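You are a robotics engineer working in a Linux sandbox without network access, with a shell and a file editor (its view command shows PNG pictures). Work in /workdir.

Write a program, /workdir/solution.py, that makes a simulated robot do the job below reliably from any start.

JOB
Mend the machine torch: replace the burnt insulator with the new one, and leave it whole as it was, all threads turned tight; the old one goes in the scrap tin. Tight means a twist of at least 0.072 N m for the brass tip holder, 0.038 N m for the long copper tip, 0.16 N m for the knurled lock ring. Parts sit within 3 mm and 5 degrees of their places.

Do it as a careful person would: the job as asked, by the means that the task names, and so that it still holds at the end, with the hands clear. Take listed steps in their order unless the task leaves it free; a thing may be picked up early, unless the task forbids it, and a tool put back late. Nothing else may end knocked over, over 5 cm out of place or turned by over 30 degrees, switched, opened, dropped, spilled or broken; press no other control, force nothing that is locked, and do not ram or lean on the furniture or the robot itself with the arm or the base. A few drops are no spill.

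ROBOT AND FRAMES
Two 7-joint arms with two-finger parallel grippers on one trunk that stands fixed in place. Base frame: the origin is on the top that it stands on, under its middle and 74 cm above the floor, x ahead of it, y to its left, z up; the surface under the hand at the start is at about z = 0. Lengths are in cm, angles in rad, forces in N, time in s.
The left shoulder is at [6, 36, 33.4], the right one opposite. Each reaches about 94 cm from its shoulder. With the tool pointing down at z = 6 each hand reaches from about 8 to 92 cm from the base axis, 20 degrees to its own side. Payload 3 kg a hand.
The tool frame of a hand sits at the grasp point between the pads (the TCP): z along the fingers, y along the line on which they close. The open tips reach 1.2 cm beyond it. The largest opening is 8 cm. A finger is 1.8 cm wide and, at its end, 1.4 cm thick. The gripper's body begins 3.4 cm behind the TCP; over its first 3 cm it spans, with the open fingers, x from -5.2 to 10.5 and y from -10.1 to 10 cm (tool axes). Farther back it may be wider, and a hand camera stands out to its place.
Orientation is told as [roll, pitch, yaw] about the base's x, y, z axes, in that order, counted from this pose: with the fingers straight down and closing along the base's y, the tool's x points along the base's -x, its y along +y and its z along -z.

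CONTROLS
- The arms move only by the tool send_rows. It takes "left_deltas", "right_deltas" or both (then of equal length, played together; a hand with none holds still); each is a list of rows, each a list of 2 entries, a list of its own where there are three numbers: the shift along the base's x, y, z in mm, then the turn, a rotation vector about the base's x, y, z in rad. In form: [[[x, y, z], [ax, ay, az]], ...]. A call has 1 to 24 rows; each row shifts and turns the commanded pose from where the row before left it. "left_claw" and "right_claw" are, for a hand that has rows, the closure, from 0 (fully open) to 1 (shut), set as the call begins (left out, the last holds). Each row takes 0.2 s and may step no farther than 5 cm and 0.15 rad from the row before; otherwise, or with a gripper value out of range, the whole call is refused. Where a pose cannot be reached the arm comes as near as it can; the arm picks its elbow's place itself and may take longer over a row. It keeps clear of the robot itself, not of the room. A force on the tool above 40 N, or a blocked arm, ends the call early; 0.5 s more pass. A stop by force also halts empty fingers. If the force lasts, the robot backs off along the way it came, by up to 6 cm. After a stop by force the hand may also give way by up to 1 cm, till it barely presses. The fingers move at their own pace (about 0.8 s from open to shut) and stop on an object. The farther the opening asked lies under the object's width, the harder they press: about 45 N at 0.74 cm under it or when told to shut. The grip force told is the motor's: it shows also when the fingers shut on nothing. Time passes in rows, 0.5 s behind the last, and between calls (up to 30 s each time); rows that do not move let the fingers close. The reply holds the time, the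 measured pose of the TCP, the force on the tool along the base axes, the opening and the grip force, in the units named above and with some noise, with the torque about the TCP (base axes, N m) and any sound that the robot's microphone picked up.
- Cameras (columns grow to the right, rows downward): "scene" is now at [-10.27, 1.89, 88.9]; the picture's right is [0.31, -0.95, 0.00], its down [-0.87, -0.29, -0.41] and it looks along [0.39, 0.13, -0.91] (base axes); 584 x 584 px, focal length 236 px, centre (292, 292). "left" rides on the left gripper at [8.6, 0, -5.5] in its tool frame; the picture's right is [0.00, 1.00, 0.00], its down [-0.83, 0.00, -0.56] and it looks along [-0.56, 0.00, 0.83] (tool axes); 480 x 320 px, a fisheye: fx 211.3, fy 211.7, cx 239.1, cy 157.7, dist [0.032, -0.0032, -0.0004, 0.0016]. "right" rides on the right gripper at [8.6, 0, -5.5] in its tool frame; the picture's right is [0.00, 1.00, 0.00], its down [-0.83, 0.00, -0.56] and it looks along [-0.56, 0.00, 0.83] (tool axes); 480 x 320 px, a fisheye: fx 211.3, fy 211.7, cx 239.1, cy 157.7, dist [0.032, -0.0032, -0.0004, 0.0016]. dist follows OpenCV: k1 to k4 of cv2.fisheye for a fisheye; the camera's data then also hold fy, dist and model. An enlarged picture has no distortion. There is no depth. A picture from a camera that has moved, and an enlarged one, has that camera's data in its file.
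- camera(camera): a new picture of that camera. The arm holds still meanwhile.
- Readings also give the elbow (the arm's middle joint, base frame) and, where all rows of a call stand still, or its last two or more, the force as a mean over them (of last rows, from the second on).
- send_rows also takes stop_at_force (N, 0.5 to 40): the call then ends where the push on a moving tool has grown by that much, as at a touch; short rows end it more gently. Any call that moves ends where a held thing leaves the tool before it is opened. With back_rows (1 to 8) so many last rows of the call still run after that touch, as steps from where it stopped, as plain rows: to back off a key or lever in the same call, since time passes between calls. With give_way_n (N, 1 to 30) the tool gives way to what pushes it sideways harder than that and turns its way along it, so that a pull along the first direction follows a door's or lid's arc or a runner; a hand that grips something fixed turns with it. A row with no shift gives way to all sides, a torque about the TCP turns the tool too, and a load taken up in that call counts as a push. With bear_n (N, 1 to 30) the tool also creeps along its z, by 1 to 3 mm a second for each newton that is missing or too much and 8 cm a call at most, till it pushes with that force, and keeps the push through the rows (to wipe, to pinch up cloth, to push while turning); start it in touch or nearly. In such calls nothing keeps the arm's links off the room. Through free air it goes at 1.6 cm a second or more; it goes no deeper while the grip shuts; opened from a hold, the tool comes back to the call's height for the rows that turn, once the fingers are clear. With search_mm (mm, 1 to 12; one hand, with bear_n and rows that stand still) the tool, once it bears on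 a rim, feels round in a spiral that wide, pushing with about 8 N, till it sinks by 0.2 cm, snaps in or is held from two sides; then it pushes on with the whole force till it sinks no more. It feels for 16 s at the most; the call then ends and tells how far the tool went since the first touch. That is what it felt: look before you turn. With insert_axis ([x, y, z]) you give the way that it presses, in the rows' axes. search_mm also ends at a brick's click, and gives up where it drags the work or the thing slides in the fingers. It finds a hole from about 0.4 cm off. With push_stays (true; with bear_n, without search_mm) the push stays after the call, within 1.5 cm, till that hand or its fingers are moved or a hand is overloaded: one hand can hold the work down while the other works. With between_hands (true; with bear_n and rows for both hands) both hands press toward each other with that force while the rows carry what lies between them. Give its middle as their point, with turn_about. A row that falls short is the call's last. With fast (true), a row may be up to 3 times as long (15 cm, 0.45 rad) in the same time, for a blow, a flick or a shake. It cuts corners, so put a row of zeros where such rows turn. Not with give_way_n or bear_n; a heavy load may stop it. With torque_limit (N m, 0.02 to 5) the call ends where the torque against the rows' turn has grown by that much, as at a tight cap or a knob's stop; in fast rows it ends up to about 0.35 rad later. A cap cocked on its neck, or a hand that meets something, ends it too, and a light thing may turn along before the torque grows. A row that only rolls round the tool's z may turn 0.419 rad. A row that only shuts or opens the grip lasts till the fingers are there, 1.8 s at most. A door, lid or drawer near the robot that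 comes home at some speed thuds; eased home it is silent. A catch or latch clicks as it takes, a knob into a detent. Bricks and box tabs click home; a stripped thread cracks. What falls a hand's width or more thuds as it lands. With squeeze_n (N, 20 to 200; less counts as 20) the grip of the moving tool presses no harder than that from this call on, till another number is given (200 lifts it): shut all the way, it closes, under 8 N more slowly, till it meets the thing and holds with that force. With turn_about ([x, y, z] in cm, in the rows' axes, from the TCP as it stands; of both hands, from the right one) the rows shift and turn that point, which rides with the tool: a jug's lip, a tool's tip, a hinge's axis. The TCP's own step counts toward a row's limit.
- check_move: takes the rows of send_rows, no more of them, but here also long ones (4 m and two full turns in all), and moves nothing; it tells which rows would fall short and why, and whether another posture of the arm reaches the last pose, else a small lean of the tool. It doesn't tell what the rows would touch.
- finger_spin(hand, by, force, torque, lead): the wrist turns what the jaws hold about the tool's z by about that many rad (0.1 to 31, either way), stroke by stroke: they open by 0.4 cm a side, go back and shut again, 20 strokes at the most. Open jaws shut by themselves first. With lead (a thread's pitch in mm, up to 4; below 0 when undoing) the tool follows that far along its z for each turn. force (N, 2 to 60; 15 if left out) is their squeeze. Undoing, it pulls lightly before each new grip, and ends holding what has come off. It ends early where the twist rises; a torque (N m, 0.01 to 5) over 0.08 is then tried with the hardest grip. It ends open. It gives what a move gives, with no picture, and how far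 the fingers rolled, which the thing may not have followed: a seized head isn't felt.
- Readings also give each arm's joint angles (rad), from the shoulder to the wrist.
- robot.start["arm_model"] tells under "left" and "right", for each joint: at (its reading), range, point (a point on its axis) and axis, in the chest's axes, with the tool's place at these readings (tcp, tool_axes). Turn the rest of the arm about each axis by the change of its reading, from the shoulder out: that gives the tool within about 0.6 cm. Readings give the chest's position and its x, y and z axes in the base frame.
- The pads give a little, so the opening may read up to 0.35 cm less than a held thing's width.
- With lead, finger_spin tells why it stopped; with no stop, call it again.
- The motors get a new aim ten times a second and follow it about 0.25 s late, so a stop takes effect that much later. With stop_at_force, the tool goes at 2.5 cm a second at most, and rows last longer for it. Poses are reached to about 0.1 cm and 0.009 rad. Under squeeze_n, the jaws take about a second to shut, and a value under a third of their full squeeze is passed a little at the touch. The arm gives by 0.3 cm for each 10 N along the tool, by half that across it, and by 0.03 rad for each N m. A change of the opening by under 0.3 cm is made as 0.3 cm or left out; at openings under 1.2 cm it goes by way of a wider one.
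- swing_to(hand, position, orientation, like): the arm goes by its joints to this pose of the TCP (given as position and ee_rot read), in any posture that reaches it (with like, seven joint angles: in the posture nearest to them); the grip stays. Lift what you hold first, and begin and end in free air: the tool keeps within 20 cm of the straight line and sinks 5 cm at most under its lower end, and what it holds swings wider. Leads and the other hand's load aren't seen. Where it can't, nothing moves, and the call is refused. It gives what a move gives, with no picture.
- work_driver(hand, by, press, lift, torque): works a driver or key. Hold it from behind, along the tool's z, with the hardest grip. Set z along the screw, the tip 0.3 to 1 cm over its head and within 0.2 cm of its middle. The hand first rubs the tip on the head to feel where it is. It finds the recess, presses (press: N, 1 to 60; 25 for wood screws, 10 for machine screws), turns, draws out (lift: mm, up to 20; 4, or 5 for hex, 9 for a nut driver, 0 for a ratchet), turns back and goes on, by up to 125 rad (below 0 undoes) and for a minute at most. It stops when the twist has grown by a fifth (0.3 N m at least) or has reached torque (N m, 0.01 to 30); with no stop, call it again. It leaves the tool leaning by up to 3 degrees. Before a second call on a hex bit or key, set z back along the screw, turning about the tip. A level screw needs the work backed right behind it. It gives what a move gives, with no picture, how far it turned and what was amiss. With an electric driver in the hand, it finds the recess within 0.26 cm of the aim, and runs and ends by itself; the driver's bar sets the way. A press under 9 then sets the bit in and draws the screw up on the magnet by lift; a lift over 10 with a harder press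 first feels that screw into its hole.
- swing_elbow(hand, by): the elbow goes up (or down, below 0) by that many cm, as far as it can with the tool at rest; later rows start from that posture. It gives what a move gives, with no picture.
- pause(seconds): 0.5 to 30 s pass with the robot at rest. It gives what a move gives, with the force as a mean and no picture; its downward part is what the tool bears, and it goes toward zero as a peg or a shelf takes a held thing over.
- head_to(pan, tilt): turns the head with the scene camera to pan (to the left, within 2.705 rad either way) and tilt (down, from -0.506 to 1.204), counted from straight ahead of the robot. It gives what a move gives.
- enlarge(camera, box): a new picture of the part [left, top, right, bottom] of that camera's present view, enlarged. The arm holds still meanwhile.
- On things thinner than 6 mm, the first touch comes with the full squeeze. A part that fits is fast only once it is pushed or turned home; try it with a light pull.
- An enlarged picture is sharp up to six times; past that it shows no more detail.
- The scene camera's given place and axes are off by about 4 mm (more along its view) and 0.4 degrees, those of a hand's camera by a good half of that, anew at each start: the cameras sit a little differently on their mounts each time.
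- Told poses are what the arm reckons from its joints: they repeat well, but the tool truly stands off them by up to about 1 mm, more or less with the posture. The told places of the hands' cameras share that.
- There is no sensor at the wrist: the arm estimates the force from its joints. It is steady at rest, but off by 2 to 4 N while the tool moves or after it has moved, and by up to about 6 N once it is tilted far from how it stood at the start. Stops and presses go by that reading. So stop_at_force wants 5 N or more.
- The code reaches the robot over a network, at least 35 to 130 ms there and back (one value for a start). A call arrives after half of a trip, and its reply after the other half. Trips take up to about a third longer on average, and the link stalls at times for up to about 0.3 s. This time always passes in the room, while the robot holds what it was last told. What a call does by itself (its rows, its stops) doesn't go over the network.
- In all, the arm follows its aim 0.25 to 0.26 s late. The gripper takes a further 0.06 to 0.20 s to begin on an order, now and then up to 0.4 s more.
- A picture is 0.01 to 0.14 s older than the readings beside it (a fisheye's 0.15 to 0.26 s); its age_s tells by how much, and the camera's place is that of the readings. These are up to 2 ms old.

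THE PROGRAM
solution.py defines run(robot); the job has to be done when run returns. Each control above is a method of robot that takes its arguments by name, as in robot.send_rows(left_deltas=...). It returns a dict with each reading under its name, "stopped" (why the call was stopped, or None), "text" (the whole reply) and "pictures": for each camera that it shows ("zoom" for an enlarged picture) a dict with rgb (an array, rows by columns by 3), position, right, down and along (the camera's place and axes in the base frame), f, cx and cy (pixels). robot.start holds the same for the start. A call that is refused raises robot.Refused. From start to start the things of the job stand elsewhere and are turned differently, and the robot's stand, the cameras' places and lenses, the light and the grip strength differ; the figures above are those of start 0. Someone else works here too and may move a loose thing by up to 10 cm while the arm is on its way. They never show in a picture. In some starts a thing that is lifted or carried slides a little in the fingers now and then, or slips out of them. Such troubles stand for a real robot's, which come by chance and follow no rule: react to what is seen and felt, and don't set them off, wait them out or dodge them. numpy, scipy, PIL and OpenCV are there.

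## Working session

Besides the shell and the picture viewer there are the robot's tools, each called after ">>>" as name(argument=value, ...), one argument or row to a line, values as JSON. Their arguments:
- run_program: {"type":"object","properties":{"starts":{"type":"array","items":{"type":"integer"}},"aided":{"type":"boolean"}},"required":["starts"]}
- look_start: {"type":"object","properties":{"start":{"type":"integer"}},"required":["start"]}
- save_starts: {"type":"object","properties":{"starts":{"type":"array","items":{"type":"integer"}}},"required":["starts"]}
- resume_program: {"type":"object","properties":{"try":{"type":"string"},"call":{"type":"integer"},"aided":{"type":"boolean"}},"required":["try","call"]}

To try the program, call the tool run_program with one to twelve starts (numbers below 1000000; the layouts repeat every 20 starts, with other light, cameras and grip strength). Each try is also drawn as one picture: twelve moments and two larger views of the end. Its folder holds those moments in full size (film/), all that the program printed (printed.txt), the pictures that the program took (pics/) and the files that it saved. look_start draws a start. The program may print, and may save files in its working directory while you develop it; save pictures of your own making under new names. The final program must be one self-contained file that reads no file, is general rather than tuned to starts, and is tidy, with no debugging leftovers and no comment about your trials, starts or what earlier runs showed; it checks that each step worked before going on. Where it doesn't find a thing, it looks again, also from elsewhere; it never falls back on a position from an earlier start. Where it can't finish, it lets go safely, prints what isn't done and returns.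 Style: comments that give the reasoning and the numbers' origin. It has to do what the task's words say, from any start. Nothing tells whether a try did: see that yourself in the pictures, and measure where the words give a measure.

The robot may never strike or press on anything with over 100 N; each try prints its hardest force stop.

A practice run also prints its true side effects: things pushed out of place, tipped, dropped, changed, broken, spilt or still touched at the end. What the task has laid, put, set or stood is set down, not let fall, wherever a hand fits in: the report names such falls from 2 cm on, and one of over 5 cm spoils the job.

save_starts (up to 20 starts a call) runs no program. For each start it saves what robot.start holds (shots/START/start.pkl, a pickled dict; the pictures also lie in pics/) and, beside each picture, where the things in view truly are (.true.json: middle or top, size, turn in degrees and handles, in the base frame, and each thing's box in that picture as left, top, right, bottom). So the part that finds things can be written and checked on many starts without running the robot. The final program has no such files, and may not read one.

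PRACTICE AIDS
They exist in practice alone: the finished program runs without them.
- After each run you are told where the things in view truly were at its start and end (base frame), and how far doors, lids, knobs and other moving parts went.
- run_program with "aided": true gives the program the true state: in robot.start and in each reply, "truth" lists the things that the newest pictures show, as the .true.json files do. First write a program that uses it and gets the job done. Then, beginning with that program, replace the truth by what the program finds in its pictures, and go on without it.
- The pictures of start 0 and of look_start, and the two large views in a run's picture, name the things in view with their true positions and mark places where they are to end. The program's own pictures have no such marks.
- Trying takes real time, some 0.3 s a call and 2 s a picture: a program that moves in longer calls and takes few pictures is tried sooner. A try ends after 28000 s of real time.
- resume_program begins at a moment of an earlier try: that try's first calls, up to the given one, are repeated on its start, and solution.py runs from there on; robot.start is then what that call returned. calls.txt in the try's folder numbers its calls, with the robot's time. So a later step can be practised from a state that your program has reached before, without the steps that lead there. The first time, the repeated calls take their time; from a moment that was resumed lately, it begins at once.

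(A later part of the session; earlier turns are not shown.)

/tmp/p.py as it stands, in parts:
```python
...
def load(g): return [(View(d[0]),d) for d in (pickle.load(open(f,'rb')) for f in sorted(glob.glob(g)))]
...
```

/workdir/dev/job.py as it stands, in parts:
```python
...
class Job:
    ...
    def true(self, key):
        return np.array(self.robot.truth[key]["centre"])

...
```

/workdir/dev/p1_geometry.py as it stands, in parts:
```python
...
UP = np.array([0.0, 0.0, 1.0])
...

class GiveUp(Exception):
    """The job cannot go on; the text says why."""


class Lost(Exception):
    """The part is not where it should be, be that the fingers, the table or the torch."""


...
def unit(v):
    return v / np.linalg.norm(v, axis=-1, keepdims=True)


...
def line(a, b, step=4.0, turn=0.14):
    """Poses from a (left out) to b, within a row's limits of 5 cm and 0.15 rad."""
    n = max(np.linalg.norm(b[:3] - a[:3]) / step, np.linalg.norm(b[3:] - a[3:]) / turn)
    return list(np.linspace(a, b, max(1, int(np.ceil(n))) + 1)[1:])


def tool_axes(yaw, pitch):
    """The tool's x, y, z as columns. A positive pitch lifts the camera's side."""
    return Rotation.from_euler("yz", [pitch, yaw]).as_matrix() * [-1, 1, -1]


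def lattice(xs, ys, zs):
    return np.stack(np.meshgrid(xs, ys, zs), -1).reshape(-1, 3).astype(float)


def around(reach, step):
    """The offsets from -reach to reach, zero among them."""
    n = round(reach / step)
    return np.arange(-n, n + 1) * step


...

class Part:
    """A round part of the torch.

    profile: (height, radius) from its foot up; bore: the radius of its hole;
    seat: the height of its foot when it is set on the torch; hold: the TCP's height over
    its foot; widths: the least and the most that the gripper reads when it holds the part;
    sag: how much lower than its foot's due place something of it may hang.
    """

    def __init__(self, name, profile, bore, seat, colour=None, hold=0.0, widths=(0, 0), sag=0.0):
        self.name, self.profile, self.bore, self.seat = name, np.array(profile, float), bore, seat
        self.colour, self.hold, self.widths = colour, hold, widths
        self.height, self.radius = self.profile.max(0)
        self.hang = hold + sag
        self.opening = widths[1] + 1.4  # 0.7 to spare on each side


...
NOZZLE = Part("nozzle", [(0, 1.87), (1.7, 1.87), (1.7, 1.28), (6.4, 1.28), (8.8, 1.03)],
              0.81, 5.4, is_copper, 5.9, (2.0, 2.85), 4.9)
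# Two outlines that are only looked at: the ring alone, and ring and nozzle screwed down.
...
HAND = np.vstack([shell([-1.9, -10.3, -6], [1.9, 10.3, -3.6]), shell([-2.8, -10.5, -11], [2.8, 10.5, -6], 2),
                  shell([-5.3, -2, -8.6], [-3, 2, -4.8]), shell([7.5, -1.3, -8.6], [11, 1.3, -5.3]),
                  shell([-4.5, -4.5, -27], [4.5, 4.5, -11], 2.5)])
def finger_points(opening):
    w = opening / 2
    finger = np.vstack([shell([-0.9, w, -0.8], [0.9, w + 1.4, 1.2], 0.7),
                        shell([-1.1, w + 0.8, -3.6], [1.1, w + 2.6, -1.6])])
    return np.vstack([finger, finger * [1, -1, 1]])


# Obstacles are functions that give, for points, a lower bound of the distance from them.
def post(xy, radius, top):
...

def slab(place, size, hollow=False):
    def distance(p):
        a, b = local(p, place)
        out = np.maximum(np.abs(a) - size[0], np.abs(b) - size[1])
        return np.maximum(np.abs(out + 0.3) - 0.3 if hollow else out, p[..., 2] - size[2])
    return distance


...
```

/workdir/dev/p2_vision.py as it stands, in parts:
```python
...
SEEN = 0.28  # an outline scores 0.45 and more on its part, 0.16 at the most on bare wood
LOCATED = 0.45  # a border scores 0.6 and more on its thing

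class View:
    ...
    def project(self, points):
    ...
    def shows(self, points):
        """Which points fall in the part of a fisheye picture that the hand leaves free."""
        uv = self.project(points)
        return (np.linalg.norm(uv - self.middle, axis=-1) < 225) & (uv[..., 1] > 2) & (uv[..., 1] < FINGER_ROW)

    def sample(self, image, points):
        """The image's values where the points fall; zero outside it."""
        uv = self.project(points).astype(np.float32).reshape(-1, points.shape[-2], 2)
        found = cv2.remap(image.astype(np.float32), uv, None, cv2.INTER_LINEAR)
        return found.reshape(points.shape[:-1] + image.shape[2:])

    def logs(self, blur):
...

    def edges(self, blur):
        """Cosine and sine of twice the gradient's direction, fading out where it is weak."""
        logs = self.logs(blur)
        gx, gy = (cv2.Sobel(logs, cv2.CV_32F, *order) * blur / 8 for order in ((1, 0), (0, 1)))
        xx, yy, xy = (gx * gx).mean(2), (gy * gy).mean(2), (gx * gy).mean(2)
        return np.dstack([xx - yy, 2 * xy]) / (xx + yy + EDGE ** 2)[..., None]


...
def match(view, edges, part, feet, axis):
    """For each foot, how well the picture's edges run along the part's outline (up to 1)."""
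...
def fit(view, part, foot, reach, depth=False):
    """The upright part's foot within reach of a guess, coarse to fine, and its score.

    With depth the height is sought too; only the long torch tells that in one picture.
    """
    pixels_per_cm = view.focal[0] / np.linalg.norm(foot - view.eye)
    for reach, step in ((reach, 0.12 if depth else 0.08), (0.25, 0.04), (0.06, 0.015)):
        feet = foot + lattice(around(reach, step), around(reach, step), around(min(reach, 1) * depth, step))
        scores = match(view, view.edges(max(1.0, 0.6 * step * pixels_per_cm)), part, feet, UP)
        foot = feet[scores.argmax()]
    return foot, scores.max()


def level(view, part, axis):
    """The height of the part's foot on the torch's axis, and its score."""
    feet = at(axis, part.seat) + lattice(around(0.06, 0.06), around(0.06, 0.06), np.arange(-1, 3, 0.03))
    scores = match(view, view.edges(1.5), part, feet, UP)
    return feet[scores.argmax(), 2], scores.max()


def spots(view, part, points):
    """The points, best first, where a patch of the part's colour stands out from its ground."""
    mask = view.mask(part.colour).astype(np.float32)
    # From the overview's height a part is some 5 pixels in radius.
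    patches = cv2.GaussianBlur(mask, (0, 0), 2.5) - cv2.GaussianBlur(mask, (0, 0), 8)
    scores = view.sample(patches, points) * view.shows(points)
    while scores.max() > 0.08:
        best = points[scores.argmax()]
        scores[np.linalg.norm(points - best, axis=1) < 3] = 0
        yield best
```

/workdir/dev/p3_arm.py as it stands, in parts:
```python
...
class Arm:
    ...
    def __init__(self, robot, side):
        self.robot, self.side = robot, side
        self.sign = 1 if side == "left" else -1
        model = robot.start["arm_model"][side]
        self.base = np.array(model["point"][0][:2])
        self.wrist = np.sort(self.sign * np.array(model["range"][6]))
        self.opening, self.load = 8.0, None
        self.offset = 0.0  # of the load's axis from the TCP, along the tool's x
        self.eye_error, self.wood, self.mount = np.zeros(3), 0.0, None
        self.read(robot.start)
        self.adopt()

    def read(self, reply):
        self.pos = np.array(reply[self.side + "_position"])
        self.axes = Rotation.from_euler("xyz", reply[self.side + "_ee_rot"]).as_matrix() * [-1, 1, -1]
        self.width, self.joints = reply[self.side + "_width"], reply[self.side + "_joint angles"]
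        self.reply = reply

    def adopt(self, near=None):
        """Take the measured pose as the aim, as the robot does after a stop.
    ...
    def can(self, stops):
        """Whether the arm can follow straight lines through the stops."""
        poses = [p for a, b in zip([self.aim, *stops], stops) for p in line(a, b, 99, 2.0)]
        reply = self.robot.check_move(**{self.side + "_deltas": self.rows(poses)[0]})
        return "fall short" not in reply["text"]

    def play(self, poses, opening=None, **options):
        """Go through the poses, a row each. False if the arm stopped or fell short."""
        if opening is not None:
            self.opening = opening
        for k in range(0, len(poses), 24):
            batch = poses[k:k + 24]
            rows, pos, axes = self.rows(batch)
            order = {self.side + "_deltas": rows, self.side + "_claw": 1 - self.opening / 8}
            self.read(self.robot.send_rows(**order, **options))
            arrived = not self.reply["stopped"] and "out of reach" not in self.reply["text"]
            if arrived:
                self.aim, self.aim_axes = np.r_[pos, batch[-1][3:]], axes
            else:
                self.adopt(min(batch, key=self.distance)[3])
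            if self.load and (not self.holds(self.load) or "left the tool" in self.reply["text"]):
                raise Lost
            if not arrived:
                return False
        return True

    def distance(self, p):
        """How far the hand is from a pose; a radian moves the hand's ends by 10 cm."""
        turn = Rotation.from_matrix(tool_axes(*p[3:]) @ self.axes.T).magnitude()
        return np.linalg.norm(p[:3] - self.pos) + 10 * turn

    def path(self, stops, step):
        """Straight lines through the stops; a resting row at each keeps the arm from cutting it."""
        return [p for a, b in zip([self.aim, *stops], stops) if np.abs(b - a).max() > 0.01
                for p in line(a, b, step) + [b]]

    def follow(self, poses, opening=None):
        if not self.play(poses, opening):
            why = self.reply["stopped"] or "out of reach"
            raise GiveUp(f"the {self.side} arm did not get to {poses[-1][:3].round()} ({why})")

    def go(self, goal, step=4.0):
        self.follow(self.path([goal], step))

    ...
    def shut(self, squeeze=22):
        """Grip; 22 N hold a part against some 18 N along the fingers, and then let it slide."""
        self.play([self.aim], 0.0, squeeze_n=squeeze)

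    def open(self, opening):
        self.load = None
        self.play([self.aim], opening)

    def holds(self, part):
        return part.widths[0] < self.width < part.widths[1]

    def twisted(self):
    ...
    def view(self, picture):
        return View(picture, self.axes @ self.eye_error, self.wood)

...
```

View /tmp/a.png

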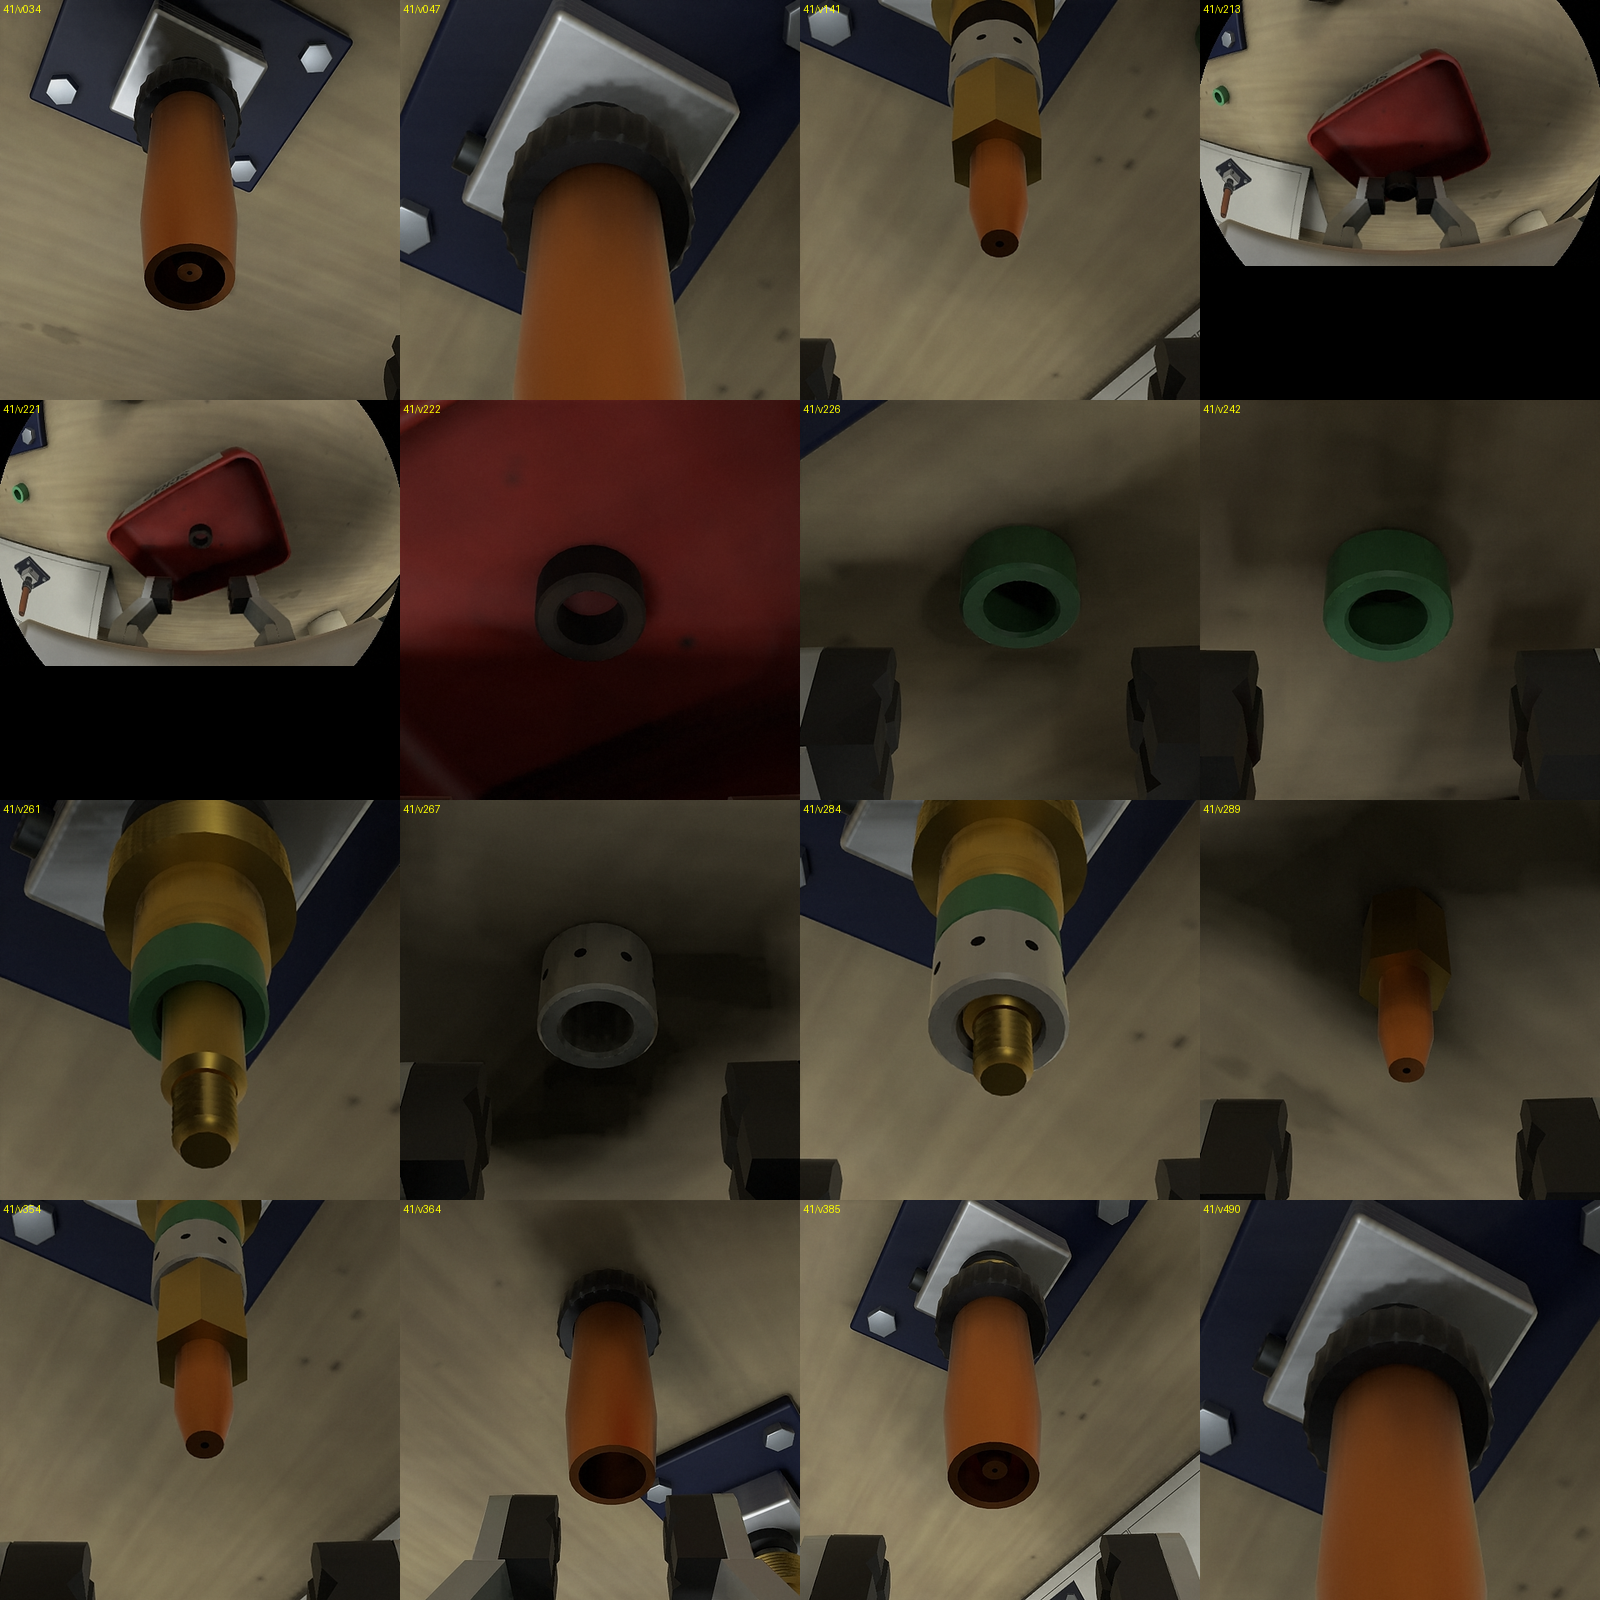

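```bash
cd /workdir; python - <<'P'
import glob,json,numpy as np
for s in range(20):
    d={}
    for f in glob.glob(f'shots/{s}/**/*.true.json',recursive=True):
        for t in json.load(open(f)):
            if 'centre' in t: d[t['name']]=t
    g=lambda k:(np.array(d[k]['centre'][:2]) if k in d else np.array([np.nan]*2))
    tin,new,to,lf=g('scrap tin'),g('new insulator'),g('long copper nozzle'),g('torch leaflet')
    print(s,'torch',to,'tin',tin,np.round(np.hypot(*(tin-[6,36]))),'new',new,np.round(np.hypot(*(new-[6,-36])),0),'leaf',lf,d.get('torch leaflet',{}).get('yaw'))
P
python - <<'P'
import pickle
S=pickle.load(open('/workdir/shots/0/start.pkl','rb'))
for h in('left','right'): print(S['arm_model'][h]['range'],S['arm_model'][h]['point'])
P
```

```text
0 torch [nan nan] tin [nan nan] nan new [nan nan] nan leaf [nan nan] None
1 torch [nan nan] tin [nan nan] nan new [nan nan] nan leaf [nan nan] None
2 torch [nan nan] tin [nan nan] nan new [nan nan] nan leaf [nan nan] None
3 torch [nan nan] tin [nan nan] nan new [nan nan] nan leaf [nan nan] None
4 torch [nan nan] tin [nan nan] nan new [nan nan] nan leaf [nan nan] None
5 torch [nan nan] tin [nan nan] nan new [nan nan] nan leaf [nan nan] None
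6 torch [nan nan] tin [nan nan] nan new [nan nan] nan leaf [nan nan] None
7 torch [nan nan] tin [nan nan] nan new [nan nan] nan leaf [nan nan] None
8 torch [nan nan] tin [nan nan] nan new [nan nan] nan leaf [nan nan] None
9 torch [nan nan] tin [nan nan] nan new [nan nan] nan leaf [nan nan] None
10 torch [nan nan] tin [nan nan] nan new [nan nan] nan leaf [nan nan] None
11 torch [nan nan] tin [nan nan] nan new [nan nan] nan leaf [nan nan] None
12 torch [nan nan] tin [nan nan] nan new [nan nan] nan leaf [nan nan] None
13 torch [nan nan] tin [nan nan] nan new [nan nan] nan leaf [nan nan] None
14 torch [nan nan] tin [nan nan] nan new [nan nan] nan leaf [nan nan] None
15 torch [nan nan] tin [nan nan] nan new [nan nan] nan leaf [nan nan] None
16 torch [nan nan] tin [nan nan] nan new [nan nan] nan leaf [nan nan] None
17 torch [nan nan] tin [nan nan] nan new [nan nan] nan leaf [nan nan] None
18 torch [nan nan] tin [nan nan] nan new [nan nan] nan leaf [nan nan] None
19 torch [nan nan] tin [nan nan] nan new [nan nan] nan leaf [nan nan] None
[[-2.86234, 2.86234], [-1.72788, 1.72788], [-2.86234, 2.86234], [0.10472, 3.03687], [-2.86234, 2.86234], [-0.57596, 3.12414], [-3.64774, 2.07694]] [[6.0, 36.0, 0.0], [6.0, 36.0, 0.0], [8.19, 35.83, 31.53], [16.35, 34.72, 30.95], [53.67, 29.65, 19.81], [53.67, 29.65, 19.81], [62.38, 28.45, 9.1]]
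[[-2.86234, 2.86234], [-1.72788, 1.72788], [-2.86234, 2.86234], [0.10472, 3.03687], [-2.86234, 2.86234], [-0.57596, 3.12414], [-3.64774, 2.07694]] [[6.0, -36.0, 0.0], [6.0, -36.0, 0.0], [7.49, -35.88, 31.57], [15.68, -34.98, 31.18], [52.82, -30.85, 19.08], [52.82, -30.85, 19.08], [61.55, -29.88, 8.36]]
```

```bash
cd /workdir && python - <<'P'
import glob,json,numpy as np,os
for s in range(20):
    d={}
    fs=[os.path.join(r,f) for r,_,ff in os.walk(f'shots/{s}') for f in ff if f.endswith('true.json')]
    for f in fs:
        j=json.load(open(f))
        for t in (j if isinstance(j,list) else j['things']):
            if 'centre' in t: d[t['name']]=t
    g=lambda k:(np.array(d[k]['centre'][:2]) if k in d else np.array([np.nan]*2))
    tin,new,to,lf=g('scrap tin'),g('new insulator'),g('long copper nozzle'),g('torch leaflet')
    print(s,len(fs),'torch',to,'tin',tin,np.round(np.hypot(*(tin-[6,36]))),'new',new,np.round(np.hypot(*(new-[6,-36])),0),'leaf',lf,d.get('torch leaflet',{}).get('yaw'))
P
ls shots/0 shots/0/* | head -20
```

```text
0 3 torch [32. -2.] tin [37.6 26. ] 33.0 new [nan nan] nan leaf [ 52.7 -10.3] -73.0
1 3 torch [ 32. -12.] tin [44.1  7.6] 48.0 new [ 40.5 -11.5] 42.0 leaf [ 56.8 -24. ] -96.0
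2 3 torch [27. -7.] tin [31.2  7.7] 38.0 new [ 11.  -12.4] 24.0 leaf [ 55.  -14.9] -79.0
3 3 torch [ 32. -12.] tin [nan nan] nan new [37.3 -1.1] 47.0 leaf [56.1 -7.7] -100.0
4 3 torch [32.  8.] tin [26.5 26.5] 23.0 new [16.3  5. ] 42.0 leaf [55.2  3.8] -93.0
5 3 torch [27. -7.] tin [nan nan] nan new [ 31.3 -17.6] 31.0 leaf [53.9 -4.4] -77.0
6 3 torch [ 27. -12.] tin [22.7 15.4] 27.0 new [ 32.1 -21.9] 30.0 leaf [57.3 -9. ] -94.0
7 3 torch [32. -2.] tin [32.6 27.9] 28.0 new [ 18.2 -18.4] 21.0 leaf [55.9 -0.6] -91.0
8 3 torch [32.  8.] tin [36. 23.] 33.0 new [ 33.6 -18.9] 32.0 leaf [62.1 13. ] -102.0
9 3 torch [32. -2.] tin [nan nan] nan new [ 28.9 -24.9] 25.0 leaf [59.1 -7.3] -78.0
10 3 torch [32. -2.] tin [nan nan] nan new [19.6 -2.7] 36.0 leaf [57.9 -0.1] -94.0
11 3 torch [32. -2.] tin [nan nan] nan new [ 29.8 -18.3] 30.0 leaf [59.6 -3.8] -108.0
12 3 torch [27. -2.] tin [nan nan] nan new [ 31.3 -15.4] 33.0 leaf [ 55.3 -11.2] -106.0
13 3 torch [32. -7.] tin [nan nan] nan new [ 36.4 -16.3] 36.0 leaf [52.8  6.6] -92.0
14 3 torch [32. -7.] tin [39.2 13.6] 40.0 new [ 17.8 -13.5] 25.0 leaf [61.5 -2.1] -80.0
15 3 torch [27. -7.] tin [nan nan] nan new [ 38.3 -13.8] 39.0 leaf [ 56.5 -13.1] -78.0
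16 3 torch [ 32. -12.] tin [nan nan] nan new [ 25.2 -22.7] 23.0 leaf [51.7 -3.9] -89.0
17 3 torch [ 32. -12.] tin [44.6 12.4] 45.0 new [ 24.  -19.6] 24.0 leaf [ 55.3 -22.3] -77.0
18 3 torch [27.  3.] tin [nan nan] nan new [ 22.4 -12.4] 29.0 leaf [ 53.9 -10. ] -75.0
19 3 torch [27.  3.] tin [nan nan] nan new [ 29.6 -14.7] 32.0 leaf [50.2 14.6] -85.0
shots/0/start.pkl

shots/0:
pics
start.pkl

shots/0/pics:
000_left.json
000_left.png
000_left.true.json
000_right.json
000_right.png
000_right.true.json
000_scene.json
000_scene.png
000_scene.true.json
```

```bash
cd /workdir && mkdir -p dev/v1 && cp dev/p[1-4]_*.py dev/v1/ && python - <<'P'
import re
def sub(path, pairs):
    s=open(path).read()
    for a,b in pairs:
        assert s.count(a)==1,(path,a,s.count(a))
        s=s.replace(a,b)
    open(path,'w').write(s)

sub('dev/p1_geometry.py',[
('''class GiveUp(Exception):
    """The job cannot go on; the text says why."""


class Lost(Exception):
    """The part is not where it should be, be that the fingers, the table or the torch."""
''','''class Setback(Exception):
    """A step has not worked; the text says why."""
'''),
('''    sag: how much lower than its foot's due place something of it may hang.
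    """

    def __init__(self, name, profile, bore, seat, colour=None, hold=0.0, widths=(0, 0), sag=0.0):
        self.name, self.profile, self.bore, self.seat = name, np.array(profile, float), bore, seat
        self.colour, self.hold, self.widths = colour, hold, widths
        self.height, self.radius = self.profile.max(0)
        self.hang = hold + sag
        self.opening = widths[1] + 1.4  # 0.7 to spare on each side
''','''    sag: how much lower than its foot's due place something of it may hang;
    droop: the slope of its axis when it lies on its side.
    """

    def __init__(self, name, profile, bore, seat, colour=None, hold=0.0, widths=(0, 0), sag=0.0, droop=0.0):
        self.name, self.profile, self.bore, self.seat = name, np.array(profile, float), bore, seat
        self.colour, self.hold, self.widths, self.sag, self.droop = colour, hold, widths, sag, droop
        self.height, self.radius = self.profile.max(0)
        self.hang = hold + sag
        self.opening = widths[1] + SPARE
'''),
('''class Part:''','''SPARE = 1.4  # the open fingers pass a part by 0.7 on each side


class Part:'''),
("0.81, 5.4, is_copper, 5.9, (2.0, 2.85), 4.9)","0.81, 5.4, is_copper, 5.9, (2.0, 2.85), 4.9, 0.12)"),
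('''# Obstacles are functions''','''def hand_depth(pitch):
    """How high the TCP has to be for the hand to clear the table by 0.15 at that pitch."""
    return 0.15 - (np.vstack([HAND, finger_points(0)]) @ tool_axes(0, pitch)[2]).min()


# Obstacles are functions'''),
('''def slab(place''','''def rod(part, foot, axis):
    def distance(p):
        along = (p - foot) @ axis
        across = np.linalg.norm(p - foot - along[..., None] * axis, axis=-1)
        return np.max([across - part.radius, -along, along - part.height], 0)
    return distance


def slab(place'''),
])

s=open('dev/p2_vision.py').read()
i=s.index('def spots(')
s=s[:i]+'''def spots(view, part, points, things):
    """The points, best first, where a patch of the part's colour stands out from its ground
    and none of the known things is in the line of sight."""
    mask = view.mask(part.colour).astype(np.float32)
    # From the overview's height a part is some 5 pixels in radius.
    patches = cv2.GaussianBlur(mask, (0, 0), 2.5) - cv2.GaussianBlur(mask, (0, 0), 8)
    scores = view.sample(patches, points) * view.shows(points)
    points = points[np.argsort(-scores)[:np.sum(scores > 0.08)]]
    rays = np.linspace(points, view.eye, 80)
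    points = points[np.min([distance(rays) for distance in things], (0, 1)) > 0.3]
    while len(points):
        yield points[0]
        points = points[np.linalg.norm(points - points[0], axis=1) > 3]
'''
open('dev/p2_vision.py','w').write(s)
sub('dev/p2_vision.py',[
('''        uv = self.project(points).astype(np.float32).reshape(-1, points.shape[-2], 2)
        found = cv2.remap(image.astype(np.float32), uv, None, cv2.INTER_LINEAR)
        return found.reshape(points.shape[:-1] + image.shape[2:])
''','''        uv, image = self.project(points).astype(np.float32).reshape(1, -1, 2), image.astype(np.float32)
        found = [cv2.remap(image, uv[:, k:k + 30000], None, cv2.INTER_LINEAR)  # it takes under 2 ** 15
                 for k in range(0, uv.shape[1], 30000)]
        return np.hstack(found).reshape(points.shape[:-1] + image.shape[2:])
'''),
('''    def edges(self, blur):
        """Cosine and sine of twice the gradient's direction, fading out where it is weak."""
''','''    def edges(self, point, step):
        """Cosine and sine of twice the gradient's direction, fading out where it is weak.

        They are blurred so that a search round the point, in such steps, misses no edge.
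        """
        blur = max(1.0, 0.6 * step * self.focal[0] / np.linalg.norm(point - self.eye))
'''),
('''    pixels_per_cm = view.focal[0] / np.linalg.norm(foot - view.eye)
''',''),
("view.edges(max(1.0, 0.6 * step * pixels_per_cm))","view.edges(foot, step)"),
("view.edges(1.5)","view.edges(feet[0], 0.05)"),
('''def level(view''','''def fit_fallen(view, part, ground, reach):
    """The same for a part that lies on its side over a point of the ground: foot, axis, score."""
    heading, middle = 0.0, ground + (part.radius + part.droop * (part.radius - part.height / 2)) * UP
    for reach, step, turns in ((reach, reach / 12, around(3.1, 0.15)), (0.4, 0.1, around(0.2, 0.05)),
                               (0.12, 0.04, around(0.06, 0.02))):
        edges, middles = view.edges(middle, step), middle + lattice(around(reach, step), around(reach, step), [0])
        axes = [unit(np.array([np.cos(h), np.sin(h), -part.droop])) for h in heading + turns]
        scores = np.array([match(view, edges, part, middles - a * part.height / 2, a) for a in axes])
        k, n = np.unravel_index(scores.argmax(), scores.shape)
        heading, middle = heading + turns[k], middles[n]
    return middle - axes[k] * part.height / 2, axes[k], scores.max()


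def level(view'''),
("LOCATED = 0.45","SURE = 0.6  # on a wrong thing it scores 0.45 at the most\nLOCATED = 0.45"),
])

sub('dev/p3_arm.py',[
('''        self.eye_error, self.wood''','''        self.barred = []  # poses at which the arm has got stuck
        self.eye_error, self.wood'''),
('''        """Whether the arm can follow straight lines through the stops."""
        poses = [p for a, b in zip([self.aim, *stops], stops) for p in line(a, b, 99, 2.0)]
''','''        """Whether the arm can follow straight lines through the stops."""
        lines = list(zip([self.aim, *stops], stops))
        if any(gap(p, q) < 2.5 for q in self.barred for a, b in lines for p in line(a, b, 2.0)):
            return False
        poses = [p for a, b in lines for p in line(a, b, 99, 2.0)]
'''),
('''                self.adopt(min(batch, key=self.distance)[3])
            if self.load and (not self.holds(self.load) or "left the tool" in self.reply["text"]):
                raise Lost
            if not arrived:
                return False
        return True

    def distance(self, p):
        """How far the hand is from a pose; a radian moves the hand's ends by 10 cm."""
        turn = Rotation.from_matrix(tool_axes(*p[3:]) @ self.axes.T).magnitude()
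        return np.linalg.norm(p[:3] - self.pos) + 10 * turn
''','''                self.adopt(batch[len(batch) // 2][3])
            if self.load and "left the tool" in self.reply["text"]:
                self.shut()  # that is also told of a part that has only slid; the width decides
                raise Setback(f"the {self.load.name} has slid in the fingers")
            if self.load and self.width < 0.5:
                name, self.load = self.load.name, None
                raise Setback(f"the {name} has slipped out of the fingers")
            if not arrived:
                return False
        return True
'''),
('''            why = self.reply["stopped"] or "out of reach"
            raise GiveUp(f"the {self.side} arm did not get to {poses[-1][:3].round()} ({why})")
''','''            self.barred.append(self.aim)
            why = self.reply["stopped"] or "out of reach"
            raise Setback(f"the {self.side} arm did not get to {poses[-1][:3].round()} ({why})")
'''),
('''    def open(self, opening):
        self.load = None
''','''    def open(self, opening=0.0):
        """Open to that much, and at least far enough to let go."""
        if not self.opening:
            opening = max(opening, self.width + SPARE)
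        self.load = None
'''),
('''    def holds(self, part):
        return part.widths[0] < self.width < part.widths[1]
''','''    def expect(self, part, widths=None):
        """Make sure that the shut fingers have the part between them."""
        least, most = widths or part.widths
        if not least < self.width < most:
            raise Setback(f"the fingers do not find the {part.name}")
'''),
])
sub('dev/p1_geometry.py',[('''def tool_axes(''','''def gap(a, b):
    """How far apart two poses are; a radian moves the hand's ends by 10 cm."""
    return np.linalg.norm((a - b) * [1, 1, 1, 10, 10])


def tool_axes(''')])
P
grep -n "adopt(" dev/p3_arm.py
```

```text
18:        self.adopt()
26:    def adopt(self, near=None):
76:                self.adopt(batch[len(batch) // 2][3])
151:        self.adopt()
```

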